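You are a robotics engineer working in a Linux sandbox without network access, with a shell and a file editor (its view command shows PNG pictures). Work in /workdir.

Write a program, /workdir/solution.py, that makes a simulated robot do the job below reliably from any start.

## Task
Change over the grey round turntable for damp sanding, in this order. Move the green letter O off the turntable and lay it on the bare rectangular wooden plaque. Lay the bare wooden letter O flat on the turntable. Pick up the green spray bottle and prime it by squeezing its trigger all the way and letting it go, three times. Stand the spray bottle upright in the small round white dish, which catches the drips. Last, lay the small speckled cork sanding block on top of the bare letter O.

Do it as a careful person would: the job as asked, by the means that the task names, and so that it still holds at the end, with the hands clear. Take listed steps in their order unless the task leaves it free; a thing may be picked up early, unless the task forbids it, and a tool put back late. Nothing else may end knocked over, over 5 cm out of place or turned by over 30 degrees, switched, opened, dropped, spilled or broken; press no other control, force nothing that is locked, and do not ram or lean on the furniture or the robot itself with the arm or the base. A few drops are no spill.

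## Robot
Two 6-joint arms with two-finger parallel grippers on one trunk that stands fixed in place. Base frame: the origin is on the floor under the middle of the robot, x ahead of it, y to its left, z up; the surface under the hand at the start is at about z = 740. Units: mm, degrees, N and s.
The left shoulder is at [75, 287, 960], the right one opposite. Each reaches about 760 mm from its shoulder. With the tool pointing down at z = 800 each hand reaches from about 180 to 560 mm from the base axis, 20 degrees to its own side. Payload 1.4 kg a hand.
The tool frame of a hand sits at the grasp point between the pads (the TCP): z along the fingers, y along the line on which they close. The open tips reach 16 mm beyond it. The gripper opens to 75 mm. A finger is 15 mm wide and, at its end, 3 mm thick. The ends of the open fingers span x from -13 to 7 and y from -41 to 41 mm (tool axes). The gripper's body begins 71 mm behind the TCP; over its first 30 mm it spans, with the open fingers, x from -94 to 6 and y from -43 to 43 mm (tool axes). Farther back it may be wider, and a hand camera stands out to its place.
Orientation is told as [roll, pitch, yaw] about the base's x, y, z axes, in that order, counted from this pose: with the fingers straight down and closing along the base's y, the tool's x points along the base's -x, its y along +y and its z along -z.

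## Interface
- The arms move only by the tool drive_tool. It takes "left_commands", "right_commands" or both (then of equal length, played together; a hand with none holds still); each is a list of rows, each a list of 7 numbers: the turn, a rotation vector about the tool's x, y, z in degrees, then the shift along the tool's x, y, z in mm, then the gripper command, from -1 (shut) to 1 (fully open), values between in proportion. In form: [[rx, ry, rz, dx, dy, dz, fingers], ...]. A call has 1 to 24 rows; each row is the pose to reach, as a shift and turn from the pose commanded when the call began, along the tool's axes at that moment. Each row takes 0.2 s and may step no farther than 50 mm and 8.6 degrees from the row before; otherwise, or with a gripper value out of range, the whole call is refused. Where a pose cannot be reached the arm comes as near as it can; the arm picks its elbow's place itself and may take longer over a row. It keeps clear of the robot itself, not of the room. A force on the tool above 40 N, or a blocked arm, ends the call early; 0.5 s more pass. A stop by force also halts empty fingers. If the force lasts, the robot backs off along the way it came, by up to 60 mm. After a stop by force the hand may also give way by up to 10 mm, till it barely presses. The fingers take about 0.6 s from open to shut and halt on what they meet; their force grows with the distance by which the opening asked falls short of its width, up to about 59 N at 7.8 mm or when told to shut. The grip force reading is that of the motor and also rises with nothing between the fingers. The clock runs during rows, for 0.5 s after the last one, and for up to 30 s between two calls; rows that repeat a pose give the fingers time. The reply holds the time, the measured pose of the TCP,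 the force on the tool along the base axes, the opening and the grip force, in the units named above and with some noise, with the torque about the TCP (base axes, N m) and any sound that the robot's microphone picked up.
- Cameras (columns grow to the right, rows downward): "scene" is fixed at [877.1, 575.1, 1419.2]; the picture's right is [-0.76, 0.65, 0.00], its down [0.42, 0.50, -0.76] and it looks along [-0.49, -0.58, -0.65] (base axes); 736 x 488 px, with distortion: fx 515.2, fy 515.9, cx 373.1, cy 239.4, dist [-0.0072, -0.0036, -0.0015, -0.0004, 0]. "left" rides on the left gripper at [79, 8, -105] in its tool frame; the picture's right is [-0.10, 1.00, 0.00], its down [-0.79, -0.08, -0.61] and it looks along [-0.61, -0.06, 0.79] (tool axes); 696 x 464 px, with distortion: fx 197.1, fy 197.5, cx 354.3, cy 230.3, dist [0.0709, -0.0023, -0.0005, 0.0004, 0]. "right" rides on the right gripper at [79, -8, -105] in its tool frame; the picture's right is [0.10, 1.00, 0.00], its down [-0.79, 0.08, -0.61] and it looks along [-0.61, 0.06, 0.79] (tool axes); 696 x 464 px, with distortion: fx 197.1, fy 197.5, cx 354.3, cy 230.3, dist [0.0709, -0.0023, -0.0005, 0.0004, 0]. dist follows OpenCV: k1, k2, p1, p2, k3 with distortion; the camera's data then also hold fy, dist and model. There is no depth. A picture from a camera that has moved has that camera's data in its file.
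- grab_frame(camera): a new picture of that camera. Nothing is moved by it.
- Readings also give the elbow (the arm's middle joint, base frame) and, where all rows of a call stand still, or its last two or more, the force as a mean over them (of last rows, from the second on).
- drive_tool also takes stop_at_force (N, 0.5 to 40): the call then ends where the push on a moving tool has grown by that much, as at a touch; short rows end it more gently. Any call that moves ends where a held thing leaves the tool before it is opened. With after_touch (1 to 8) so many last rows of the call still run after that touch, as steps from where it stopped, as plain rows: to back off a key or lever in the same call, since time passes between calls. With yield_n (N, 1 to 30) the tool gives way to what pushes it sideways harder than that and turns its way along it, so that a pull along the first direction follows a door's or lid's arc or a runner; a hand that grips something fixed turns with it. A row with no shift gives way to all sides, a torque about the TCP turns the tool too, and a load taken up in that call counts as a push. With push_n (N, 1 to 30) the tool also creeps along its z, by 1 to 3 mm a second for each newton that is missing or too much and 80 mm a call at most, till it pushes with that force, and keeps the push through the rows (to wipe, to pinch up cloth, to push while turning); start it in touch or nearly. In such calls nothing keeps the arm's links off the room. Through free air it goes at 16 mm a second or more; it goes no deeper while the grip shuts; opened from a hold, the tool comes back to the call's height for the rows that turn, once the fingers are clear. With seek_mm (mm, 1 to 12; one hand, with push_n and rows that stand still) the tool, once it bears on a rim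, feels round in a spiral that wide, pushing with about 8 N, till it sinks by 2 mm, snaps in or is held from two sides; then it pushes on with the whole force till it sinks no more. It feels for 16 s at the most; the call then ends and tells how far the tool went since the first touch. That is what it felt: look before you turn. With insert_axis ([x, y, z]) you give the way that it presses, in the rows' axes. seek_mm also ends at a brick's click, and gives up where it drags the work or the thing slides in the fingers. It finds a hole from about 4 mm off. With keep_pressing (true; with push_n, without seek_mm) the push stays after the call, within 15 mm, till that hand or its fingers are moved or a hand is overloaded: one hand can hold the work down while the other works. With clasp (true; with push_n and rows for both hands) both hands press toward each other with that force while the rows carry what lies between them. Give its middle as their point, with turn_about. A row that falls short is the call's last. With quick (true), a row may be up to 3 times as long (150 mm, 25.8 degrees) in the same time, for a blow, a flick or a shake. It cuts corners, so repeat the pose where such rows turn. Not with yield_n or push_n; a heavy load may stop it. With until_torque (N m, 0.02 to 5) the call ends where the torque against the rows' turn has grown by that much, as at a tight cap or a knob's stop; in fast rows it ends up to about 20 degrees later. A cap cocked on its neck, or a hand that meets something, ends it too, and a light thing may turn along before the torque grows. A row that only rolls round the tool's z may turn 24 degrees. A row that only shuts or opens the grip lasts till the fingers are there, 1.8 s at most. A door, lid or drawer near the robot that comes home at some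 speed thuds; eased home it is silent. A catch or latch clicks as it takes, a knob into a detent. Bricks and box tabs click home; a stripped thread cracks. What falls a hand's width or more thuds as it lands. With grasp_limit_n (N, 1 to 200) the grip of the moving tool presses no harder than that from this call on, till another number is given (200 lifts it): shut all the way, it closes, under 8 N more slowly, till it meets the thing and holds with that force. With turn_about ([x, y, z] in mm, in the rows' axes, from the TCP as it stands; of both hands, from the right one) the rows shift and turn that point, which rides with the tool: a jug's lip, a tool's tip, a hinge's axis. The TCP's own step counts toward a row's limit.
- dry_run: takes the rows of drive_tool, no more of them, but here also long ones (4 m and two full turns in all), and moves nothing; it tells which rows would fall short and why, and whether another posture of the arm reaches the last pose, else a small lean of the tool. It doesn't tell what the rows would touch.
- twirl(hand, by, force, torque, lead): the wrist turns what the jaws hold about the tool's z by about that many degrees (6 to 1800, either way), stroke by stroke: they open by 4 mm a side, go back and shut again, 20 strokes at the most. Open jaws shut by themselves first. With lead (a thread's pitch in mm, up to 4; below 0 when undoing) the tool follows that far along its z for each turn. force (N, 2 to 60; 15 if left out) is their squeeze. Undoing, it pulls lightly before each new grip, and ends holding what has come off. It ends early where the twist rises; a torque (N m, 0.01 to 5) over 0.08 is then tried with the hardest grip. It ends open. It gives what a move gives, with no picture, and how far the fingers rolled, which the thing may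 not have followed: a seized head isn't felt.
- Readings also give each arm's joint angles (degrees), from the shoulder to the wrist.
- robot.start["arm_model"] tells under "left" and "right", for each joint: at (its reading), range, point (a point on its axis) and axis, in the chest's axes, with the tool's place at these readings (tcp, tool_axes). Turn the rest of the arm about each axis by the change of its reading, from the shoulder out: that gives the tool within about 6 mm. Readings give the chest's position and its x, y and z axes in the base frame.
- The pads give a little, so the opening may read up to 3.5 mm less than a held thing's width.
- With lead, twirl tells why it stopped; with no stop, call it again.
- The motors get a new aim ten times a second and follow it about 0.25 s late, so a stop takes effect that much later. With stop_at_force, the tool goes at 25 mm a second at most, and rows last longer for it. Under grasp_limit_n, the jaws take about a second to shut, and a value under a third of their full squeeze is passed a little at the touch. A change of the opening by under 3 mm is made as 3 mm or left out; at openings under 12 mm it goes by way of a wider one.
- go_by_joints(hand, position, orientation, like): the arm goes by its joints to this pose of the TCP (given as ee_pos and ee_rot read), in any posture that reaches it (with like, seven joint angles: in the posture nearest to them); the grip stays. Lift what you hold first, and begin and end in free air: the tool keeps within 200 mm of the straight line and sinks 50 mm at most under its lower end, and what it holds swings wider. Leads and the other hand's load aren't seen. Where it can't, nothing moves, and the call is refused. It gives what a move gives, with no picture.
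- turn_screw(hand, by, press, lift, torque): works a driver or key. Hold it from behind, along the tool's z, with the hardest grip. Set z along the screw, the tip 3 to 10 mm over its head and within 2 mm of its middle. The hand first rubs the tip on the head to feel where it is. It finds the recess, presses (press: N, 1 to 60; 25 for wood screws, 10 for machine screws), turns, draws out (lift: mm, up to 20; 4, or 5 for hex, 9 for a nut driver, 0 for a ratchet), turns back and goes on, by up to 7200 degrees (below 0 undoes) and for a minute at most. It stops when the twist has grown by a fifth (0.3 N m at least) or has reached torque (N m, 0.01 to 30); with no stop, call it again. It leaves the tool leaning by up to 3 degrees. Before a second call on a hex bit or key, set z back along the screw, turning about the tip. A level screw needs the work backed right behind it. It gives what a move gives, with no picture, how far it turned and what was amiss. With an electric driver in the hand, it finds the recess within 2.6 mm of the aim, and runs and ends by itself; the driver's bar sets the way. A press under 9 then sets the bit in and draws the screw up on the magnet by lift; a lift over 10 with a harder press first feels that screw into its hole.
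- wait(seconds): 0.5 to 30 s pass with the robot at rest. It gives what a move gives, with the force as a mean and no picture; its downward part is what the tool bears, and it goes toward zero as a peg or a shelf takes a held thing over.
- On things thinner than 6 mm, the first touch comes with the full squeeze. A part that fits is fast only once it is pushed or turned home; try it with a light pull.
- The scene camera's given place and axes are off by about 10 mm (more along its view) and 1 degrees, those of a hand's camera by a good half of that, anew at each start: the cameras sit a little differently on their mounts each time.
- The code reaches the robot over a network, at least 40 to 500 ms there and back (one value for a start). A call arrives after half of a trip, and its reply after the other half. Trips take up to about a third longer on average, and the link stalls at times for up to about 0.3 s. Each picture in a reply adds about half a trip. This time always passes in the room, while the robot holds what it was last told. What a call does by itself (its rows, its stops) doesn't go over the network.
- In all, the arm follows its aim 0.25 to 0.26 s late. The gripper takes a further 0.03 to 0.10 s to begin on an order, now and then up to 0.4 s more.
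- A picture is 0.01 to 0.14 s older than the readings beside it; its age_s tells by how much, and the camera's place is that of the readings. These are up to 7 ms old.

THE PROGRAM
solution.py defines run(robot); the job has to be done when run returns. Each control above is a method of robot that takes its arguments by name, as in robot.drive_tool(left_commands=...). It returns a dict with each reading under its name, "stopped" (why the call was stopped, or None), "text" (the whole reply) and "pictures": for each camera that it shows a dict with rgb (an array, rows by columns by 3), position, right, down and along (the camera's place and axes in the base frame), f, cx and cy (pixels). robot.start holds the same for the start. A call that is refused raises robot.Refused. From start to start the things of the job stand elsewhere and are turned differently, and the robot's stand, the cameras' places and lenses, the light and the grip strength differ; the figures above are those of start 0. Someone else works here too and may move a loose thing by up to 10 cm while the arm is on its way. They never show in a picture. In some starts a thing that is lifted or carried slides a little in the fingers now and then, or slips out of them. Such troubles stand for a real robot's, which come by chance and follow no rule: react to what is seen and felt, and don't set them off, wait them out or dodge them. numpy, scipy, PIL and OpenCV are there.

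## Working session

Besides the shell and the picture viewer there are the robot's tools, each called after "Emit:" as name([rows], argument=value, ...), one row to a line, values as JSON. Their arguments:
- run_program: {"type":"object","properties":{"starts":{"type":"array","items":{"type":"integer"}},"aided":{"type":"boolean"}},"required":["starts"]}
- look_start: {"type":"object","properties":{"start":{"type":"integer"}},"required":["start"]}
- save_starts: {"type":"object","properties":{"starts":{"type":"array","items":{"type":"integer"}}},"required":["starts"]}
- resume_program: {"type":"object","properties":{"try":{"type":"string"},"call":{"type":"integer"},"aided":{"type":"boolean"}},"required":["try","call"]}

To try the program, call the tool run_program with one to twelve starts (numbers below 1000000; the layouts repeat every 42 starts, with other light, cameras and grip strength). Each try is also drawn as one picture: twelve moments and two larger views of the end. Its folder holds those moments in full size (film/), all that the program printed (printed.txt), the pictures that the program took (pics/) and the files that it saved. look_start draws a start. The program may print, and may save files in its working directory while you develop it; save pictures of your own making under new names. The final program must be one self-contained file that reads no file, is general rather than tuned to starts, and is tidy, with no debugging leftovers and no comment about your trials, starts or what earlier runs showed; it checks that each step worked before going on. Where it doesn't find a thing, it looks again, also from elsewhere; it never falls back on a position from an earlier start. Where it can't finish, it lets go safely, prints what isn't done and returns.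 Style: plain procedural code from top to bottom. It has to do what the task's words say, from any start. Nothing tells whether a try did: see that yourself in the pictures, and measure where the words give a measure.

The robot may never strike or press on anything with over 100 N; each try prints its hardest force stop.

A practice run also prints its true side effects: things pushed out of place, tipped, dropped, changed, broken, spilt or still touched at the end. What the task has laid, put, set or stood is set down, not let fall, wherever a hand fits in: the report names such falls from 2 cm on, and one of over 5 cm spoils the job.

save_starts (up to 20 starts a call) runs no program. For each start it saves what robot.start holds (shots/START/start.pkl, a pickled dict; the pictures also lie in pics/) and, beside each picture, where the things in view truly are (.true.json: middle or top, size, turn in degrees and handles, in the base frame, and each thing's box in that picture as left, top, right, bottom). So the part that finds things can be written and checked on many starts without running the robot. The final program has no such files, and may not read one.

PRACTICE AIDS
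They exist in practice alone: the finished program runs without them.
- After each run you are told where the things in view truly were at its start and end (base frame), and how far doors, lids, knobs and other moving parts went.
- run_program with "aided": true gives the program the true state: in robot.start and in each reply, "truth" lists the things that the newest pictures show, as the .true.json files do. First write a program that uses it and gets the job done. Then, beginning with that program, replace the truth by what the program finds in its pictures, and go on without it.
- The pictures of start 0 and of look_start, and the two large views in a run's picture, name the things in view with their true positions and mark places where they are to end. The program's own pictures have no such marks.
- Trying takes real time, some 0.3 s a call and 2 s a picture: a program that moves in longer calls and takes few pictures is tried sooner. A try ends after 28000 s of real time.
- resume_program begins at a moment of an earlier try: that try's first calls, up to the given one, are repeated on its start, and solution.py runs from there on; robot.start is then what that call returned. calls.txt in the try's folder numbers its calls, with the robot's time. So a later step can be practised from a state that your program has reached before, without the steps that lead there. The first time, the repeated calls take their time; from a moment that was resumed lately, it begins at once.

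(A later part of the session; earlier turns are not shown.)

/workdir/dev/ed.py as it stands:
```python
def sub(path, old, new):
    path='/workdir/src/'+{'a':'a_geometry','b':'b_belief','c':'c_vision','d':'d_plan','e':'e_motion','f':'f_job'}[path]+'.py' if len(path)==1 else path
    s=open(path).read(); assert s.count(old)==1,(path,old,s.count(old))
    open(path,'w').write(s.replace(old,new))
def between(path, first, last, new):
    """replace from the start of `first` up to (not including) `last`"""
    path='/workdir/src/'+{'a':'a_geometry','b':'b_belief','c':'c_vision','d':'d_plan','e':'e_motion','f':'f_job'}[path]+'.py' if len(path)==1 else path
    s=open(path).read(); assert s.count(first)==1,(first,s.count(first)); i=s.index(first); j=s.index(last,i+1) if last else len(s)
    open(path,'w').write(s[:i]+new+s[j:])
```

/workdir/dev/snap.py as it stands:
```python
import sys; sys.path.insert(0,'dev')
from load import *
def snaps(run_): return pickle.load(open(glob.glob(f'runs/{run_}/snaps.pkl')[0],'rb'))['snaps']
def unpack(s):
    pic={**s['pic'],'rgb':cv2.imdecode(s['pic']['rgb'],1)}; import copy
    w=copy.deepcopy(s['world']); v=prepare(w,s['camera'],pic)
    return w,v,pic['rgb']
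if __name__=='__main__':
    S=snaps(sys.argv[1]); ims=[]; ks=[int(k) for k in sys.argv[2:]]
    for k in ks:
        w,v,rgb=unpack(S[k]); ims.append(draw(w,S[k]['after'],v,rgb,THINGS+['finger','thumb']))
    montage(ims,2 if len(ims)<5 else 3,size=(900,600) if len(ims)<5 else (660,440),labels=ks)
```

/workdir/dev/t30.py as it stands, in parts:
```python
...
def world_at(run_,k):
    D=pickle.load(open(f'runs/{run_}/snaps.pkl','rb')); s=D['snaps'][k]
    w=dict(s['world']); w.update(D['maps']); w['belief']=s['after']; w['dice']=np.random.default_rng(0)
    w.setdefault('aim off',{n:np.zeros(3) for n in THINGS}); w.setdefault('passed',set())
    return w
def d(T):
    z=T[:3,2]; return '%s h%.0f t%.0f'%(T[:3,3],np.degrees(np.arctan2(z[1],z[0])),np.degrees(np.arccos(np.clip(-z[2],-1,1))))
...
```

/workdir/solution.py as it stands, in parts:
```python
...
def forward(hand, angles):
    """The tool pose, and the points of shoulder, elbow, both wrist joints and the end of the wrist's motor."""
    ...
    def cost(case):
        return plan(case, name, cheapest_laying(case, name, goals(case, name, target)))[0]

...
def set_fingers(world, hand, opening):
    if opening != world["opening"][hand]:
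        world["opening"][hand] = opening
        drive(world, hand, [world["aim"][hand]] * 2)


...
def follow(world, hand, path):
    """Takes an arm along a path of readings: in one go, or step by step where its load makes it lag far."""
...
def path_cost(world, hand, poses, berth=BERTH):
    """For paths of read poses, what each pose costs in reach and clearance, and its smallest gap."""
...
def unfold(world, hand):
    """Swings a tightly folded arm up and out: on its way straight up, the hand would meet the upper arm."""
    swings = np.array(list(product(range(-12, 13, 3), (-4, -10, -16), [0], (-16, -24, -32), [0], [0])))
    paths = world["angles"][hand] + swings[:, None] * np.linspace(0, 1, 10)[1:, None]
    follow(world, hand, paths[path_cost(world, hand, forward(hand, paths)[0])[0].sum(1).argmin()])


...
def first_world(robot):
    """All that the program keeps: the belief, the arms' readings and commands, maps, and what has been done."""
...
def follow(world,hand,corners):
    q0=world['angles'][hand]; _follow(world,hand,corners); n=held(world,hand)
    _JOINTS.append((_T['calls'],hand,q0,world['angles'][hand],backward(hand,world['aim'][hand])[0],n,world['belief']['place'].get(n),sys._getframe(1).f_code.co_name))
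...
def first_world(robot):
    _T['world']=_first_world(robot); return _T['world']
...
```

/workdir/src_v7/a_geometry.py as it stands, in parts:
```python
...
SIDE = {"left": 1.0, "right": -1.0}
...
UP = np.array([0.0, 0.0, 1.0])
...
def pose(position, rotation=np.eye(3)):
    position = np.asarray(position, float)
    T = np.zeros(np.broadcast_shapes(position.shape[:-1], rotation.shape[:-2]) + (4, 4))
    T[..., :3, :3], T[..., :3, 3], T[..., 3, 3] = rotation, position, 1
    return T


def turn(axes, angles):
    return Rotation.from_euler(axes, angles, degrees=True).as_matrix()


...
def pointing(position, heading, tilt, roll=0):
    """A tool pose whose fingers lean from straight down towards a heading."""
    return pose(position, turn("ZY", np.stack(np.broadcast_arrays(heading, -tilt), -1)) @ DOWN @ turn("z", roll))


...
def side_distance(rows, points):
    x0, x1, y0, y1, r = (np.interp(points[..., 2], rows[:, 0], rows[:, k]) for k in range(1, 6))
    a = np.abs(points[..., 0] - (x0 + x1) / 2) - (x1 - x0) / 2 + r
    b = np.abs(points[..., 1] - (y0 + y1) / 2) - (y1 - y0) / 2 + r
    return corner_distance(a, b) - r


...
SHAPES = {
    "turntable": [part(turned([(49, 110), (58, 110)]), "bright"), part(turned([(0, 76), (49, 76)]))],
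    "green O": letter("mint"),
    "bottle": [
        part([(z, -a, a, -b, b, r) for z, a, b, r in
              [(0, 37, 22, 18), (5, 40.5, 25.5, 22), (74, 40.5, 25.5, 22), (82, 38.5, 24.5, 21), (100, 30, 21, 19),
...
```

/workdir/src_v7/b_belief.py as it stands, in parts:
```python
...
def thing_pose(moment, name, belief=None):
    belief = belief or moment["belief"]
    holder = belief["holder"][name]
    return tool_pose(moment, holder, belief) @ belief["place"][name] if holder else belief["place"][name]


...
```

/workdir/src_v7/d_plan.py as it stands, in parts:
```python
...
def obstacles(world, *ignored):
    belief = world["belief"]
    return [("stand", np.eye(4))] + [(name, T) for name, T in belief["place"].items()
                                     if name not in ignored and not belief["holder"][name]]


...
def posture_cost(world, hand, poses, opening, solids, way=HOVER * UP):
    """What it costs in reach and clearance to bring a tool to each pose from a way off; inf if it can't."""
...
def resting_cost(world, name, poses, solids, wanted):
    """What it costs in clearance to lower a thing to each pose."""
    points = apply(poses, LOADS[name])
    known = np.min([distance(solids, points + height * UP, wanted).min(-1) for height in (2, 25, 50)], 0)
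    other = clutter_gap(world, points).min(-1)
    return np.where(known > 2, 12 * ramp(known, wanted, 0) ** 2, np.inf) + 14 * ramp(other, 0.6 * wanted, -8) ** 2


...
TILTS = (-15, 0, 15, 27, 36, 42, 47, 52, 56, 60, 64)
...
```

Emit:
run_program(starts=[54,96,138,63,79,71], aided=true)

```text
start 54: the program ran to its end; ended at 444 s after 276 calls; force stops 0; side effects: none; picture: runs/050_start54/film.png
truly, at the start (base frame, mm): ring letter middle [579.0, 363.0, 813.0], turned 22.0 degrees; bare plaque middle [560.0, 560.0, 749.0], turned 0.0 degrees; bare oh letter middle [399.0, 139.0, 755.0], turned 164.0 degrees; banding wheel top top [590.0, 360.0, 798.0], turned -90.0 degrees; water mister middle [266.0, 372.0, 854.0], turned 0.0 degrees; small spray bottle trigger middle [236.0, 378.0, 921.0], turned to -0.0 degrees (shut 0.0, open 20.0); mixing dish middle [379.0, 618.0, 754.0], turned 7.0 degrees; sanding block middle [396.0, 352.0, 755.0], turned -157.0 degrees; filler crumb middle [319.0, -298.0, 741.0], turned -90.0 degrees; stencilled serif letter middle [363.0, -343.0, 755.0], turned -90.0 degrees; mosaic letter middle [468.0, -177.0, 755.0], turned -90.0 degrees; daisy letter middle [488.0, -476.0, 758.0], turned -90.0 degrees; tub lid middle [554.0, -339.0, 789.0], turned -144.0 degrees; filler tub middle [554.0, -339.0, 765.0], turned -144.0 degrees; banding wheel head middle [590.0, 360.0, 792.0], turned to -0.0 degrees (shut 0.0, open 360.0); banding wheel middle [590.0, 360.0, 762.0], turned -90.0 degrees
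truly, at the end (base frame, mm): ring letter middle [561.0, 561.0, 773.0], turned 91.0 degrees; bare plaque middle [561.0, 560.0, 749.0], turned 0.0 degrees; bare oh letter middle [588.0, 361.0, 813.0], turned -93.0 degrees; water mister middle [369.0, 611.0, 862.0], turned 35.0 degrees; small spray bottle trigger middle [343.0, 593.0, 929.0], turned to -0.0 degrees (shut 0.0, open 20.0); mixing dish middle [377.0, 616.0, 754.0], turned 6.0 degrees; sanding block middle [593.0, 360.0, 844.0], turned 176.0 degrees; stencilled serif letter middle [363.0, -343.0, 755.0], turned -90.0 degrees; daisy letter middle [488.0, -476.0, 758.0], turned -90.0 degrees; flowered mug middle [561.0, -645.0, 791.0], turned -154.0 degrees; patterned dish middle [302.0, -814.0, 750.0], turned 166.0 degrees; tub lid middle [554.0, -339.0, 789.0], turned -144.0 degrees
truly, parts that move: small spray bottle trigger turns from 0 (shut) to 20 (open) degrees: -0 at the start, -0 to 20 on the way, -0 at the end; banding wheel head turns from 0 (shut) to 360 (open) degrees: -0 at the start, -0.1 to 2.3 on the way, 2.3 at the end
Trouble: the bottle does not rest well on the dish
The turntable is changed over.

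start 96: the program ran to its end; ended at 516 s after 292 calls; force stops 0; side effects: none; picture: runs/050_start96/film.png
truly, at the start (base frame, mm): ring letter middle [579.0, 363.0, 813.0], turned 22.0 degrees; bare plaque middle [560.0, 560.0, 749.0], turned 0.0 degrees; bare oh letter middle [399.0, 139.0, 755.0], turned 164.0 degrees; banding wheel top top [590.0, 360.0, 798.0], turned -90.0 degrees; water mister middle [266.0, 372.0, 853.0], turned -1.0 degrees; small spray bottle trigger middle [236.0, 378.0, 921.0], turned to -0.0 degrees (shut 0.0, open 20.0); mixing dish middle [379.0, 618.0, 754.0], turned 7.0 degrees; sanding block middle [396.0, 352.0, 755.0], turned -157.0 degrees; filler crumb middle [319.0, -298.0, 741.0], turned -90.0 degrees; stencilled serif letter middle [363.0, -343.0, 755.0], turned -90.0 degrees; mosaic letter middle [468.0, -177.0, 755.0], turned -90.0 degrees; daisy letter middle [488.0, -476.0, 758.0], turned -90.0 degrees; tub lid middle [554.0, -339.0, 789.0], turned -144.0 degrees; filler tub middle [554.0, -339.0, 765.0], turned -144.0 degrees; banding wheel head middle [590.0, 360.0, 792.0], turned to -0.0 degrees (shut 0.0, open 360.0); banding wheel middle [590.0, 360.0, 762.0], turned -90.0 degrees
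truly, at the end (base frame, mm): ring letter middle [559.0, 560.0, 773.0], turned 91.0 degrees; bare plaque middle [560.0, 560.0, 749.0], turned 0.0 degrees; bare oh letter middle [593.0, 360.0, 813.0], turned -148.0 degrees; water mister middle [372.0, 612.0, 861.0], turned 40.0 degrees; small spray bottle trigger middle [349.0, 592.0, 929.0], turned to -0.0 degrees (shut 0.0, open 20.0); mixing dish middle [379.0, 618.0, 754.0], turned 7.0 degrees; sanding block middle [594.0, 360.0, 844.0], turned 134.0 degrees; stencilled serif letter middle [363.0, -343.0, 755.0], turned -90.0 degrees; daisy letter middle [488.0, -476.0, 758.0], turned -90.0 degrees; flowered mug middle [561.0, -645.0, 791.0], turned -154.0 degrees; patterned dish middle [302.0, -814.0, 750.0], turned 166.0 degrees; tub lid middle [554.0, -339.0, 789.0], turned -144.0 degrees
truly, parts that move: small spray bottle trigger turns from 0 (shut) to 20 (open) degrees: -0 at the start, -0 to 20 on the way, -0 at the end; banding wheel head turns from 0 (shut) to 360 (open) degrees: -0 at the start, -0 to 4.8 on the way, 3.2 at the end
The turntable is changed over.

start 138: the program ran to its end; ended at 448 s after 265 calls; force stops 0; side effects: none; picture: runs/050_start138/film.png
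truly, at the start (base frame, mm): ring letter middle [579.0, 363.0, 813.0], turned 22.0 degrees; bare plaque middle [560.0, 560.0, 749.0], turned 0.0 degrees; bare oh letter middle [399.0, 139.0, 755.0], turned 164.0 degrees; banding wheel top top [590.0, 360.0, 798.0], turned -90.0 degrees; water mister middle [266.0, 372.0, 854.0], turned 0.0 degrees; small spray bottle trigger middle [236.0, 378.0, 921.0], turned to -0.0 degrees (shut 0.0, open 20.0); mixing dish middle [379.0, 618.0, 754.0], turned 7.0 degrees; sanding block middle [396.0, 352.0, 755.0], turned -157.0 degrees; filler crumb middle [319.0, -298.0, 741.0], turned -90.0 degrees; stencilled serif letter middle [363.0, -343.0, 755.0], turned -90.0 degrees; mosaic letter middle [468.0, -177.0, 755.0], turned -90.0 degrees; daisy letter middle [488.0, -476.0, 758.0], turned -90.0 degrees; tub lid middle [554.0, -339.0, 789.0], turned -144.0 degrees; filler tub middle [554.0, -339.0, 765.0], turned -144.0 degrees; banding wheel head middle [590.0, 360.0, 792.0], turned to -0.0 degrees (shut 0.0, open 360.0); banding wheel middle [590.0, 360.0, 762.0], turned -90.0 degrees
truly, at the end (base frame, mm): ring letter middle [565.0, 562.0, 773.0], turned 91.0 degrees; bare plaque middle [562.0, 560.0, 749.0], turned 0.0 degrees; bare oh letter middle [590.0, 362.0, 813.0], turned -151.0 degrees; water mister middle [369.0, 616.0, 862.0], turned 8.0 degrees; small spray bottle trigger middle [338.0, 611.0, 929.0], turned to -0.0 degrees (shut 0.0, open 20.0); mixing dish middle [379.0, 618.0, 754.0], turned 7.0 degrees; sanding block middle [592.0, 362.0, 844.0], turned 132.0 degrees; stencilled serif letter middle [363.0, -343.0, 755.0], turned -90.0 degrees; daisy letter middle [488.0, -476.0, 758.0], turned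 -90.0 degrees; flowered mug middle [561.0, -645.0, 791.0], turned -154.0 degrees; patterned dish middle [302.0, -814.0, 750.0], turned 166.0 degrees; tub lid middle [554.0, -339.0, 789.0], turned -144.0 degrees
truly, parts that move: small spray bottle trigger turns from 0 (shut) to 20 (open) degrees: -0 at the start, -0 to 20 on the way, -0 at the end; banding wheel head turns from 0 (shut) to 360 (open) degrees: -0 at the start, -0 to 2.2 on the way, 0.2 at the end
Trouble: the fingers did not get down round the green O
The turntable is changed over.

start 63: the program ran to its end; ended at 468 s after 256 calls; force stops 0; side effects: none; picture: runs/050_start63/film.png
truly, at the start (base frame, mm): ring letter middle [559.0, 341.0, 813.0], turned -3.0 degrees; bare plaque middle [573.0, 530.0, 749.0], turned 158.0 degrees; bare oh letter middle [325.0, 153.0, 755.0], turned -97.0 degrees; banding wheel top top [540.0, 360.0, 798.0], turned -90.0 degrees; water mister middle [357.0, 547.0, 852.0], turned -175.0 degrees; small spray bottle trigger middle [387.0, 549.0, 920.0], turned to -0.0 degrees (shut 0.0, open 20.0); mixing dish middle [207.0, 560.0, 754.0], turned 178.0 degrees; sanding block middle [218.0, 351.0, 755.0], turned 145.0 degrees; stencilled tee letter middle [415.0, -51.0, 755.0], turned -90.0 degrees; banding wheel head middle [540.0, 360.0, 792.0], turned to 0.0 degrees (shut 0.0, open 360.0); mosaic letter middle [418.0, -177.0, 755.0], turned -90.0 degrees; banding wheel middle [540.0, 360.0, 762.0], turned -90.0 degrees; filler crumb middle [269.0, -298.0, 741.0], turned -90.0 degrees; stencilled serif letter middle [313.0, -343.0, 755.0], turned -90.0 degrees
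truly, at the end (base frame, mm): ring letter middle [573.0, 534.0, 773.0], turned -106.0 degrees; bare plaque middle [573.0, 530.0, 749.0], turned 158.0 degrees; bare oh letter middle [538.0, 361.0, 813.0], turned -87.0 degrees; water mister middle [216.0, 561.0, 861.0], turned -164.0 degrees; small spray bottle trigger middle [247.0, 568.0, 929.0], turned to -0.0 degrees (shut 0.0, open 20.0); mixing dish middle [207.0, 560.0, 754.0], turned 178.0 degrees; sanding block middle [537.0, 358.0, 844.0], turned 81.0 degrees; stencilled serif letter middle [313.0, -343.0, 755.0], turned -90.0 degrees; daisy letter middle [438.0, -476.0, 758.0], turned -90.0 degrees; flowered mug middle [511.0, -645.0, 791.0], turned -154.0 degrees; tub lid middle [504.0, -339.0, 789.0], turned -144.0 degrees; filler tub middle [504.0, -339.0, 765.0], turned -144.0 degrees; patterned dish middle [252.0, -814.0, 750.0], turned 166.0 degrees; banding wheel head middle [540.0, 360.0, 792.0], turned to 3.3 degrees (shut 0.0, open 360.0); bare aitch letter middle [490.0, 685.0, 755.0], turned -93.0 degrees
truly, parts that move: small spray bottle trigger turns from 0 (shut) to 20 (open) degrees: -0 at the start, -0 to 20 on the way, -0 at the end; banding wheel head turns from 0 (shut) to 360 (open) degrees: 0 at the start, 0 to 3.4 on the way, 3.3 at the end
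Trouble: the green O is not where it was
The turntable is changed over.

start 79: the program ran to its end; ended at 519 s after 340 calls; force stops 0; side effects: none; picture: runs/050_start79/film.png
truly, at the start (base frame, mm): ring letter middle [631.0, -230.0, 813.0], turned -129.0 degrees; bare plaque middle [726.0, -80.0, 749.0], turned 137.0 degrees; bare oh letter middle [277.0, -153.0, 755.0], turned -44.0 degrees; banding wheel top top [636.0, -198.0, 798.0], turned -135.0 degrees; water mister middle [595.0, 51.0, 852.0], turned 163.0 degrees; small spray bottle trigger middle [624.0, 42.0, 920.0], turned to -0.0 degrees (shut 0.0, open 20.0); mixing dish middle [738.0, 222.0, 754.0], turned 171.0 degrees; sanding block middle [442.0, -91.0, 755.0], turned -21.0 degrees; mosaic letter middle [171.0, -492.0, 755.0], turned -135.0 degrees; stencilled tee letter middle [258.0, -400.0, 755.0], turned -135.0 degrees; jar lid middle [355.0, -659.0, 819.0], turned 160.0 degrees; tub lid middle [117.0, -667.0, 789.0], turned 171.0 degrees; sage paint jar middle [355.0, -659.0, 782.0], turned 160.0 degrees; grey paintbrush middle [492.0, -567.0, 746.0], turned -57.0 degrees; black paintbrush middle [298.0, -824.0, 829.0], turned -174.0 degrees; jar lid middle [149.0, -810.0, 805.0], turned -142.0 degrees
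truly, at the end (base frame, mm): ring letter middle [727.0, -30.0, 773.0], turned -72.0 degrees; bare plaque middle [728.0, -81.0, 749.0], turned 137.0 degrees; bare oh letter middle [636.0, -199.0, 813.0], turned -97.0 degrees; banding wheel top top [636.0, -198.0, 798.0], turned -135.0 degrees; water mister middle [747.0, 221.0, 862.0], turned 174.0 degrees; small spray bottle trigger middle [777.0, 218.0, 929.0], turned to -0.0 degrees (shut 0.0, open 20.0); mixing dish middle [738.0, 222.0, 754.0], turned 171.0 degrees; sanding block middle [642.0, -200.0, 844.0], turned 0.0 degrees; jar lid middle [355.0, -659.0, 819.0], turned 160.0 degrees; mosaic letter middle [171.0, -492.0, 755.0], turned -135.0 degrees; stencilled tee letter middle [258.0, -400.0, 755.0], turned -135.0 degrees; tub lid middle [117.0, -667.0, 789.0], turned 171.0 degrees; sage paint jar middle [355.0, -659.0, 782.0], turned 160.0 degrees; filler tub middle [117.0, -667.0, 765.0], turned 171.0 degrees; black paintbrush middle [298.0, -824.0, 829.0], turned -174.0 degrees; jar lid middle [149.0, -810.0, 805.0], turned -142.0 degrees
truly, parts that move: small spray bottle trigger turns from 0 (shut) to 20 (open) degrees: -0 at the start, -0 to 20 on the way, -0 at the end; banding wheel head turns from 0 (shut) to 360 (open) degrees: 0 at the start, -2.2 to 0.4 on the way, 0.4 at the end; glue gun trigger turns from 0 (shut) to 22 (open) degrees: -0 at the start, -0 to -0 on the way, -0 at the end; glue gun switch slides from 0 (shut) to 16 (open) mm: 0 at the start, 0 to 0 on the way, 0 at the end
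The turntable is changed over.

start 71: the program ran to its end; ended at 643 s after 437 calls; force stops 0; side effects: none; picture: runs/050_start71/film.png
truly, at the start (base frame, mm): ring letter middle [605.0, -146.0, 813.0], turned 21.0 degrees; bare plaque middle [726.0, -47.0, 749.0], turned -61.0 degrees; bare oh letter middle [280.0, -83.0, 755.0], turned 29.0 degrees; banding wheel top top [601.0, -163.0, 798.0], turned -135.0 degrees; water mister middle [586.0, 71.0, 852.0], turned -37.0 degrees; small spray bottle trigger middle [562.0, 90.0, 920.0], turned to -0.0 degrees (shut 0.0, open 20.0); mixing dish middle [554.0, 258.0, 754.0], turned 109.0 degrees; sanding block middle [422.0, -16.0, 755.0], turned -153.0 degrees; stencilled tee letter middle [222.0, -365.0, 755.0], turned -135.0 degrees; banding wheel head middle [601.0, -163.0, 792.0], turned to -0.0 degrees (shut 0.0, open 360.0); banding wheel middle [601.0, -163.0, 762.0], turned -135.0 degrees; mosaic letter middle [135.0, -457.0, 755.0], turned -135.0 degrees
truly, at the end (base frame, mm): ring letter middle [709.0, -37.0, 773.0], turned 73.0 degrees; bare plaque middle [736.0, -54.0, 749.0], turned -61.0 degrees; bare oh letter middle [602.0, -162.0, 813.0], turned -89.0 degrees; water mister middle [546.0, 263.0, 861.0], turned -42.0 degrees; small spray bottle trigger middle [521.0, 283.0, 929.0], turned to -0.0 degrees (shut 0.0, open 20.0); mixing dish middle [554.0, 257.0, 754.0], turned 110.0 degrees; sanding block middle [606.0, -164.0, 844.0], turned 177.0 degrees; jar lid middle [319.0, -624.0, 819.0], turned 160.0 degrees; sage paint jar middle [319.0, -624.0, 782.0], turned 160.0 degrees; mosaic letter middle [135.0, -457.0, 755.0], turned -135.0 degrees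; stencilled tee letter middle [222.0, -365.0, 755.0], turned -135.0 degrees; tub lid middle [81.0, -632.0, 789.0], turned 171.0 degrees; filler tub middle [81.0, -632.0, 765.0], turned 171.0 degrees; black paintbrush middle [263.0, -789.0, 829.0], turned -174.0 degrees; grey paintbrush middle [457.0, -532.0, 746.0], turned -57.0 degrees; jar lid middle [114.0, -775.0, 805.0], turned -142.0 degrees
truly, parts that move: small spray bottle trigger turns from 0 (shut) to 20 (open) degrees: -0 at the start, -0 to 20 on the way, -0 at the end; banding wheel head turns from 0 (shut) to 360 (open) degrees: -0 at the start, -0 to 2.6 on the way, 2.6 at the end; glue gun trigger turns from 0 (shut) to 22 (open) degrees: -0 at the start, -0 to -0 on the way, -0 at the end
Trouble: the green O has to be held in another way
Trouble: the bottle does not rest well on the dish
The turntable is changed over.
```

```bash
cd /workdir; grep -h "reach\|short" runs/050_*/log.txt | cut -c1-420; for s in 54 96 138; do head -16 runs/050_start$s/log.txt | cut -c1-200; done
```

```text
  0   0.0 look#0 scene tur gre bot? bar dis pla blo | tur gre bar dis pla blo |  (1,22,0) bar(-4,0,0) pla(4,-1,-0) dis(4,3,-0) 8.9s
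  1  10.4       drive l 2 [245.5 312.1 876.4] w 19.8 f 0.0 [0.3 0.9 0. ]  
  2  12.8       drive l 9 [ 318.   367.1 1044.9] w 19.8 f 0.1 [ 1.1  0.5 -0.6]  
  2  12.8 < unfold ['left']  0.0s
  3  15.1       drive l 9 [ 317.3  367.9 1061.7] w 19.8 f 0.0 [-0.3 -1.8 -3. ]  
  3  15.1 < lift ['left']  0.0s
  4  15.9 < route ['left'] n 15 gap 24 0.0s
  5  19.5       drive l 15 [ 508.   341.2 1143.1] w 19.8 f 0.1 [-3.5  1.1 -1.6]  
  5  19.5 < travel ['left'] [ 508.3  339.2 1145. ] h5 t72 miss [-0.3  2.  -1.9] 0.0s
  6  20.8       drive l 2 [ 508.6  339.5 1143. ] w 75.0 f 0.1 [-2.5  1.1 -1.2]  
  8  22.1 < calibrate ['left'] [ 2.3 -2.1 -0.9  0.   0.1  0.1] [2.9 2.8] 0.2s
  9  23.6       drive r 2 [ 245.9 -310.9  877.5] w 19.6 f 0.0 [ 0.   0.8 -0.1]  
 10  26.1       drive r 9 [ 320.3 -338.  1045.9] w 19.6 f 0.1 [0.8 3.7 2.6]  
 10  26.1 < unfold ['right']  0.0s
 11  28.5       drive r 9 [ 322.1 -338.7 1060.6] w 19.6 f 0.1 [-0.5  1.2 -2.6]  
 11  28.5 < lift ['right']  0.0s
  0   0.0 look#0 scene tur gre bot? bar dis pla blo | tur gre bar dis pla blo |  (-13,-2,0) 7.5s
  1   9.0       drive l 2 [245.5 311.9 876.3] w 19.6 f 0.1 [-0.5 -0.3 -0.1]  
  2  11.6       drive l 9 [ 322.1  270.5 1041.3] w 19.6 f 0.1 [-2.1  2.9 -3.9]  
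  2  11.6 < unfold ['left']  0.0s
  3  14.0       drive l 9 [ 321.6  269.9 1059. ] w 19.6 f 0.1 [-1.   2.3 -2.5]  
  3  14.0 < lift ['left']  0.0s
  4  14.9 < route ['left'] n 15 gap 24 0.0s
  5  18.5       drive l 15 [ 507.1  338.6 1143.7] w 19.6 f 0.1 [-1.7 -1.7 -2.1]  
  5  18.5 < travel ['left'] [ 508.3  339.2 1145. ] h5 t72 miss [-1.2 -0.6 -1.3] 0.0s
  6  20.0       drive l 2 [ 507.6  340.3 1143.6] w 74.6 f 0.1 [-0.4 -0.2 -0.4]  
  8  21.1 < calibrate ['left'] [ 3.4  4.9  2.4 -0.1  0.2  0.4] [2.7 3. ] 0.2s
  9  22.9       drive r 2 [ 245.8 -310.8  877.5] w 19.8 f 0.0 [0.5 0.  0. ]  
 10  25.4       drive r 9 [ 325.8 -297.6 1043.9] w 19.8 f 0.0 [-0.1 -0.9 -0.4]  
 10  25.4 < unfold ['right']  0.0s
 11  27.9       drive r 9 [ 326.5 -297.1 1061.4] w 19.8 f 0.0 [-0.8  1.8 -2.6]  
 11  27.9 < lift ['right']  0.0s
  0   0.0 look#0 scene tur gre? bot bar dis pla blo | tur bot bar dis pla blo |  (-7,26,0) bar(5,-4,0) blo(2,-3,0) bot(-3,0,-2 t5/1) 11.0s
  1  12.5       drive l 2 [245.8 312.  876.2] w 20.0 f 0.1 [-0.2  0.6 -0.1]  
  2  15.2       drive l 9 [ 324.7  296.6 1042.1] w 20.0 f 0.1 [1.6 0.4 1. ]  
  2  15.2 < unfold ['left']  0.0s
  3  17.6       drive l 9 [ 325.5  297.6 1059.7] w 20.0 f 0.2 [-1.1 -0.4 -2.1]  
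  3  17.6 < lift ['left']  0.0s
  4  18.4 < route ['left'] n 15 gap 25 0.0s
  5  22.0       drive l 15 [ 508.3  339.1 1144.4] w 20.0 f 0.1 [-5.3 -1.7 -4.5]  
  5  22.0 < travel ['left'] [ 508.3  339.2 1145. ] h5 t72 miss [ 0.  -0.1 -0.6] 0.0s
  6  23.8       drive l 2 [ 508.3  338.6 1144.7] w 74.8 f 0.0 [-0.5 -0.7 -0.3]  
  9  25.8 < route ['left'] n 11 gap 37 0.0s
 10  28.6       drive l 11 [ 449.8  523.8 1144.6] w 74.8 f 0.1 [ 0.3  0.6 -0.4]  
 10  28.6 < travel ['left'] [ 449.7  525.  1145. ] h30 t72 miss [ 0.1 -1.2 -0.4] 0.0s
 12  29.7 < calibrate ['left'] [-0.3 -0.4 -2.9  0.   0.2  0.4] [8.2 3. ] 0.4s
 13  31.3       drive r 2 [ 246.  -311.1  877.6] w 20.5 f 0.0 [-0.6 -0.4 -0.1]  
 14  33.6       drive r 9 [ 325.9 -297.6 1044.6] w 20.5 f 0.0 [-0.2 -2.2  0.7]  
```

View /workdir/runs/050_start79/film.png

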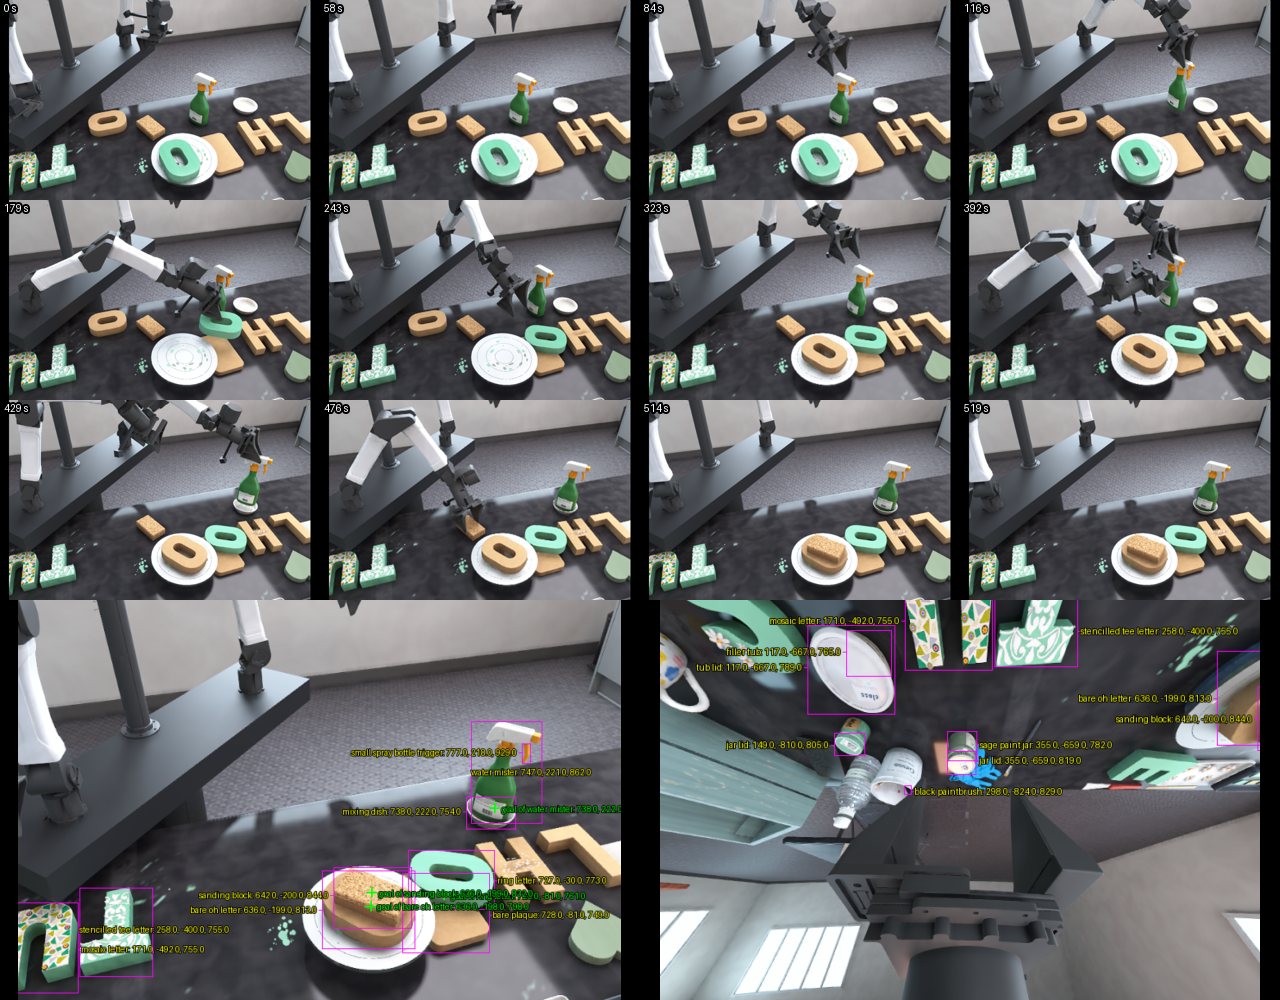

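```bash
cd /workdir; grep -n "plan\|best_push\|push_on\|set_down\|!!" runs/050_start79/log.txt | cut -c1-220 | head -20; grep -n "plan\|best_push\|push_on\|set_down\|!!" runs/050_start71/log.txt | cut -c1-220 | head -30; grep "look#[1-4] " runs/050_start54/log.txt | cut -c1-200; grep -n "look#" runs/050_start79/log.txt | sed -n 20,34p | cut -c1-160
```

```text
43: 28  63.6 < plan ['green O'] cost 58.7 right [ 621.2 -261.4  825.1] h-39 t64 spot False 3.6s
44: 28  63.6 < plan ['green O'] cost 30.4 right [ 647.6 -187.4  825.8] h-39 t60 spot False 3.8s
47: 30  73.7 < plan ['bottle'] cost 12.4 left [597.9  56.5 952.9] h-19 t55 spot False 0.9s
81: 86 132.0 < set_down ['left', 'bottle'] True 2.2s
84: 88 134.0 < plan ['green O'] cost 30.5 right [ 648.1 -188.2  825.8] h-39 t60 spot False 4.0s
125:121 194.8 < set_down ['right', 'green O', 'plaque'] True 8.9s
128:123 198.6 < best_push ['green O', 'plaque'] gain 11 left [642.9  -4.8 778.4] h-14 t56 seat [ 57.7 -23.5] -> [ 36.7 -35.1] 0.2s
160:145 242.7 < push_on ['green O', 'plaque'] seat [ 36.  -36.4] 3.4s
163:147 244.2 < plan ['bare O'] cost 0.5 right [ 304.6 -177.7  765.2] h46 t36 spot False 0.7s
206:181 301.4 < set_down ['right', 'bare O', 'turntable'] True 2.2s
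211:185 305.9 < plan ['bottle'] cost 5.7 left [636.4 147.1 947.9] h-28 t75 spot False 0.4s
298:292 449.0 < set_down ['left', 'bottle', 'dish'] True 4.7s
303:296 452.1 < plan ['block'] cost 0.2 right [442.9 -88.9 765. ] h-20 t42 spot False 0.1s
342:327 501.7 < set_down ['right', 'block', 'bare O'] True 3.9s
43: 28  73.9 < plan ['green O'] cost 45.8 left [ 571.5 -154.9  825.2] h-68 t64 spot [ 607.5 -145.3  799.8] 5.0s
44: 28  73.9 < plan ['green O'] cost 18.5 left [ 567.6 -145.2  825.9] h-68 t60 spot False 5.0s
47: 30  87.5 < plan ['bottle'] cost 1.7 left [607.5  60.4 949.2] h-35 t70 spot False 0.1s
79: 94 151.9 < set_down ['left', 'bottle'] True 1.8s
82: 96 153.4 < plan ['green O'] cost 18.7 left [ 567.9 -145.4  826.1] h-69 t60 spot False 5.0s
108:118 189.4 < set_down ['left', 'green O', 'plaque'] False 3.3s
130:135 211.9 < set_down ['left', 'green O'] True 3.5s
134:137 214.6 < plan ['green O'] cost 25.7 left [618.   83.  769.7] h-16 t52 spot False 5.3s
171:170 269.3 < set_down ['left', 'green O', 'plaque'] True 3.5s
174:172 270.9 < best_push ['green O', 'plaque'] gain 44 left [675.8  34.5 778.1] h-34 t52 seat [50.5  2.2] -> [ 8.9 -3.5] 0.2s
199:189 296.0 < push_on ['green O', 'plaque'] seat [15.6 11.2] 1.7s
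202:191 297.8 < plan ['bare O'] cost 0.0 right [316.4 -67.7 765.3] h119 t27 spot False 1.7s
244:225 355.2 < set_down ['right', 'bare O', 'turntable'] True 3.0s
249:229 358.9 < plan ['bottle'] cost 5.9 left [737.7 363.5 948.8] h1 t70 spot False 0.4s
347:339 506.1 < set_down ['left', 'bottle', 'dish'] True 4.7s
353:343 509.2 < plan ['bottle'] cost 0.0 left [533.7 256.2 959.7] h-52 t38 spot False 0.1s
409:389 575.0 < set_down ['left', 'bottle', 'dish'] True 5.2s
414:393 578.5 < plan ['block'] cost 0.0 right [423.1 -16.8 765.6] h27 t36 spot False 0.2s
454:424 625.9 < set_down ['right', 'block', 'bare O'] True 3.4s
 16  35.2 look#1 left tur gre bot? bar dis pla blo? | tur gre bar dis pla | JUMP ['tur', 'gre', 'bar', 'dis', 'pla', 'blo'] (1,5,0) 6.3s
 16  35.2 look#2 right tur gre bot? blo | tur gre bar pla blo |  (2,6,0) 3.8s
 20  50.3 look#3 left tur gre bot? blo | tur gre bar dis pla blo |  (0,6,0) 3.7s
 25  62.1 look#4 right bot blo | tur gre bot bar dis pla blo |  (-1,5,0) bot(-1,4,0) 1.8s
55: 38  85.4 look#19 left bot | tur gre bot dis pla |  (3,5,-0) dis(-1,3,-1) 0.9s
63: 52 100.3 look#20 scene bot | tur gre bot bar dis pla blo |  (3,4,-0) dis(-1,3,-1) bot(0,-0,3 t0/0) 0.4s
67: 63 109.5 look#21 scene bot | tur gre bot bar dis pla blo |  (2,5,-0) bot(-0,1,2 t0/1) 0.4s
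68: 65 111.1 look#22 scene  | tur gre bot bar dis pla blo |  (2,5,-0) bot(0,0,2 t0/1) 0.3s
71: 71 116.0 look#23 scene bot | tur gre bot bar dis pla blo |  (2,4,-0) tur(2,2,2) bot(0,-1,3 t0/0) 0.4s
80: 86 132.0 look#24 left bot | tur gre bot pla |  (4,4,-0) 0.7s
82: 88 134.0 look#25 scene bot | tur gre bot bar dis pla blo |  (3,4,-0) 0.4s
94: 97 158.3 look#26 right gre | tur gre |  (3,5,-0) 0.3s
97:100 161.2 look#27 right gre | tur gre |  (3,5,-0) 0.2s
104:105 169.3 look#28 right gre | gre |  (3,5,-0) gre(3,-3,-1 t1/1) WHEEL -2.2 0.7s
109:109 175.4 look#29 right gre pla | tur gre pla |  (3,5,-0) gre(1,0,-1 t0/0) 2.3s
110:111 179.0 look#30 scene pla | tur gre bot bar dis pla blo |  (3,5,-0) gre(1,0,-1 t0/0) 0.3s
114:114 182.1 look#31 right gre pla | gre pla |  (3,4,-0) gre(3,-1,-1 t0/0) 2.4s
124:121 194.8 look#32 right gre | gre |  (3,5,-0) gre(3,-2,-1) 2.5s
126:123 198.6 look#33 scene pla gre | tur gre bot bar dis pla blo |  (3,5,-0) 0.3s
```

```bash
cd /workdir; grep -n "look#" runs/050_start79/log.txt | sed -n 35,42p | cut -c1-160; cat > dev/t40.py <<'E'
import sys; sys.path.insert(0,'dev')
from t30 import *
w=world_at(sys.argv[1],int(sys.argv[2])); name='green O'; target='plaque'
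print('seat',(inv(thing_pose(w,target))@thing_pose(w,name))[:2,3])
course, askew, tilt, length = np.array(list(product(range(0, 360, 12), range(-60, 61, 20), TILTS[3:]+(68,72),range(12, 49, 6)))).T
T, ahead = thing_pose(w, name), turn("z", course)[..., 0]
wall = 65 - side_distance(SHAPES[name][0]["rows"], -65 * ahead)
touch = pointing(21 * UP - (wall[:, None] + 12) * ahead, course + askew, tilt)
pushed = pose(length[:, None] * ahead)
first, last = pose(-20 * ahead) @ touch, pushed @ touch
seat=(inv(thing_pose(w, target)) @ T@pushed)[..., :2, 3]
before, after = ((inv(thing_pose(w, target)) @ U)[..., :2, 3] ** 2 @ [1, 2] for U in (T, T @ pushed))
g0=(before - after) / 50
rc=resting_cost(w, name, T @ pushed, obstacles(w, name, target), 10)
for hand in SIDE:
    a=posture_cost(w, hand, T @ first, 0, obstacles(w)); b=posture_cost(w, hand, T @ last, 0, obstacles(w, name), 10 * UP)
    g=g0-rc-a-b-np.abs(askew)/20
    for k in np.argsort(-g)[:8]: print(hand,'gain %.0f = %.0f -rest %.0f -first %.0f -last %.0f'%(g[k],g0[k],rc[k],a[k],b[k]),course[k],askew[k],tilt[k],length[k],seat[k],d(T@first[k]))
    for k in np.argsort(-np.where(np.isfinite(g),g0,-99))[:4]: print('  most',hand,'gain %.0f = %.0f -rest %.0f -first %.0f -last %.0f'%(g[k],g0[k],rc[k],a[k],b[k]),course[k],askew[k],tilt[k],length[k],seat[k],d(T@first[k]))
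E
python dev/t40.py 050_start79 33;  python dev/t40.py 050_start79 38
```

```text
140:133 223.6 look#34 left gre | tur gre |  (3,5,-0) 1.4s
157:143 240.1 look#35 left gre | tur gre |  (2,5,-0) 1.3s
158:145 242.7 look#36 scene pla gre | tur gre bot bar dis pla blo |  (2,5,-0) 0.3s
161:147 244.2 look#37 scene tur bar | tur gre bot bar dis pla blo |  (2,5,-0) 0.4s
172:155 264.1 look#38 right bar | tur bot bar blo |  (2,5,-0) 0.5s
175:158 267.2 look#39 right bar | tur bot bar dis blo |  (2,5,-0) 1.2s
182:163 275.7 look#40 right bar | tur bar blo |  (2,5,-0) bar(-0,-3,1 t1/1) 1.3s
188:168 286.0 look#41 right bar tur | tur gre bar |  (3,5,-0) bar(1,0,1 t1/1) 0.3s
seat [ 57.7 -23.5]
left gain 11 = 12 -rest 1 -first 0 -last 0 240 0 56 24 [ 36.7 -35.1] [600.1   5.5 778.5] h-14 t56
left gain 11 = 17 -rest 6 -first 0 -last 0 228 0 52 12 [ 46.2 -27. ] [610.8  25.1 778.5] h-26 t52
left gain 11 = 12 -rest 1 -first 0 -last 0 240 0 52 24 [ 36.7 -35.1] [600.1   5.5 778.5] h-14 t52
left gain 11 = 17 -rest 6 -first 0 -last 0 228 0 56 12 [ 46.2 -27. ] [610.8  25.1 778.5] h-26 t56
left gain 10 = 12 -rest 1 -first 0 -last 0 240 -20 52 24 [ 36.7 -35.1] [600.1   5.5 778.5] h-34 t52
left gain 10 = 17 -rest 6 -first 0 -last 1 228 0 47 12 [ 46.2 -27. ] [610.8  25.1 778.5] h-26 t47
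left gain 10 = 12 -rest 1 -first 0 -last 0 240 -20 56 24 [ 36.7 -35.1] [600.1   5.5 778.5] h-34 t56
left gain 10 = 12 -rest 2 -first 0 -last 0 240 0 52 18 [ 42.  -32.2] [600.1   5.5 778.5] h-14 t52
  most left gain 2 = 17 -rest 6 -first 4 -last 4 228 -20 60 12 [ 46.2 -27. ] [610.8  25.1 778.5] h-46 t60
  most left gain 10 = 17 -rest 6 -first 0 -last 0 228 -20 52 12 [ 46.2 -27. ] [610.8  25.1 778.5] h-46 t52
  most left gain 2 = 17 -rest 6 -first 4 -last 4 228 20 60 12 [ 46.2 -27. ] [610.8  25.1 778.5] h-6 t60
  most left gain -0 = 17 -rest 6 -first 4 -last 5 228 40 60 12 [ 46.2 -27. ] [610.8  25.1 778.5] h14 t60
right gain 10 = 12 -rest 1 -first 0 -last 0 240 20 56 24 [ 36.7 -35.1] [600.1   5.5 778.5] h6 t56
right gain 10 = 12 -rest 1 -first 0 -last 1 240 20 52 24 [ 36.7 -35.1] [600.1   5.5 778.5] h6 t52
right gain 9 = 12 -rest 2 -first 0 -last 0 240 20 52 18 [ 42.  -32.2] [600.1   5.5 778.5] h6 t52
right gain 9 = 12 -rest 2 -first 0 -last 0 240 20 56 18 [ 42.  -32.2] [600.1   5.5 778.5] h6 t56
right gain 9 = 11 -rest 1 -first 0 -last 0 240 20 56 30 [ 31.5 -38. ] [600.1   5.5 778.5] h6 t56
right gain 9 = 17 -rest 6 -first 0 -last 0 228 40 56 12 [ 46.2 -27. ] [610.8  25.1 778.5] h14 t56
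right gain 8 = 17 -rest 6 -first 0 -last 0 228 40 52 12 [ 46.2 -27. ] [610.8  25.1 778.5] h14 t52
right gain 8 = 11 -rest 1 -first 0 -last 1 240 20 52 30 [ 31.5 -38. ] [600.1   5.5 778.5] h6 t52
  most right gain 8 = 17 -rest 6 -first 0 -last 0 228 40 52 12 [ 46.2 -27. ] [610.8  25.1 778.5] h14 t52
  most right gain 9 = 17 -rest 6 -first 0 -last 0 228 40 56 12 [ 46.2 -27. ] [610.8  25.1 778.5] h14 t56
  most right gain 2 = 17 -rest 6 -first 4 -last 4 228 20 60 12 [ 46.2 -27. ] [610.8  25.1 778.5] h-6 t60
  most right gain 5 = 17 -rest 6 -first 0 -last 4 228 20 56 12 [ 46.2 -27. ] [610.8  25.1 778.5] h-6 t56
seat [ 36. -36.]
left gain 3 = 10 -rest 4 -first 0 -last 2 216 20 56 12 [ 24.1 -37.5] [650.3  32.1 778.2] h-16 t56
left gain 2 = 13 -rest 4 -first 0 -last 5 216 20 56 18 [ 18.2 -38.2] [650.3  32.1 778.2] h-16 t56
left gain 0 = 10 -rest 4 -first 3 -last 3 216 0 56 12 [ 24.1 -37.5] [650.3  32.1 778.2] h-36 t56
left gain -0 = 2 -rest 1 -first 0 -last 0 228 0 56 12 [ 24.7 -39.9] [635.4  16.3 778.2] h-24 t56
left gain -2 = 0 -rest 1 -first 0 -last 1 228 0 56 18 [ 19.  -41.9] [635.4  16.3 778.2] h-24 t56
left gain -2 = 13 -rest 4 -first 3 -last 7 216 0 56 18 [ 18.2 -38.2] [650.3  32.1 778.2] h-36 t56
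left gain -2 = 13 -rest 4 -first 5 -last 5 216 0 60 18 [ 18.2 -38.2] [650.3  32.1 778.2] h-36 t60
left gain -2 = 2 -rest 1 -first 0 -last 3 228 0 52 12 [ 24.7 -39.9] [635.4  16.3 778.2] h-24 t52
  most left gain -9 = 14 -rest 7 -first 0 -last 15 216 20 56 24 [ 12.2 -38.9] [650.3  32.1 778.2] h-16 t56
  most left gain -4 = 14 -rest 7 -first 4 -last 6 216 20 60 24 [ 12.2 -38.9] [650.3  32.1 778.2] h-16 t60
  most left gain -12 = 14 -rest 7 -first 3 -last 17 216 0 56 24 [ 12.2 -38.9] [650.3  32.1 778.2] h-36 t56
  most left gain -4 = 14 -rest 7 -first 5 -last 6 216 0 60 24 [ 12.2 -38.9] [650.3  32.1 778.2] h-36 t60
right gain -3 = 2 -rest 1 -first 0 -last 2 228 40 56 12 [ 24.7 -39.9] [635.4  16.3 778.2] h16 t56
right gain -6 = 0 -rest 1 -first 0 -last 3 228 40 56 18 [ 19.  -41.9] [635.4  16.3 778.2] h16 t56
right gain -7 = 13 -rest 4 -first 4 -last 8 216 60 60 18 [ 18.2 -38.2] [650.3  32.1 778.2] h24 t60
right gain -7 = 10 -rest 4 -first 4 -last 6 216 60 60 12 [ 24.1 -37.5] [650.3  32.1 778.2] h24 t60
right gain -9 = -7 -rest 0 -first 1 -last 1 240 20 56 12 [ 25.8 -42.2] [625.4  -3.7 778.3] h8 t56
right gain -10 = 2 -rest 1 -first 4 -last 4 228 40 60 12 [ 24.7 -39.9] [635.4  16.3 778.2] h16 t60
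right gain -11 = 0 -rest 1 -first 4 -last 5 228 40 60 18 [ 19.  -41.9] [635.4  16.3 778.2] h16 t60
right gain -11 = -7 -rest 0 -first 0 -last 3 240 20 52 12 [ 25.8 -42.2] [625.4  -3.7 778.3] h8 t52
  most right gain -13 = 14 -rest 7 -first 4 -last 13 216 60 60 24 [ 12.2 -38.9] [650.3  32.1 778.2] h24 t60
  most right gain -18 = 14 -rest 7 -first 4 -last 18 216 60 60 30 [  6.3 -39.7] [650.3  32.1 778.2] h24 t60
  most right gain -7 = 13 -rest 4 -first 4 -last 8 216 60 60 18 [ 18.2 -38.2] [650.3  32.1 778.2] h24 t60
  most right gain -22 = 12 -rest 5 -first 4 -last 23 216 60 60 36 [  0.3 -40.4] [650.3  32.1 778.2] h24 t60
```

```bash
cd /workdir; python - <<'E'
import sys; sys.path.insert(0,'dev')
from ed import *
sub('e','''    follow(world, hand, paths[path_cost(world, hand, forward(hand, paths)[0])[0].sum(1).argmin()])
''','''    cost = path_cost(world, hand, forward(hand, paths)[0])[0].sum(1) + np.abs(swings[:, 0]) / 20
    follow(world, hand, paths[cost.argmin()])
''')
E
cat src/[a-f]_*.py > solution.py; cat >> solution.py <<'E'

def run(robot):
    world = first_world(robot)
    set_fingers(world,'left',20)
    def show():
        t=robot.grab_frame(camera='scene')['truth']; t=t['things'] if isinstance(t,dict) else t
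        print([(x.get('centre'),x.get('tilt')) for x in t if x['name']=='water mister'], world['angles']['left'].round())
    show(); unfold(world,'left'); show(); robot.wait(seconds=2); show()
E
```

```text
(no output)
```

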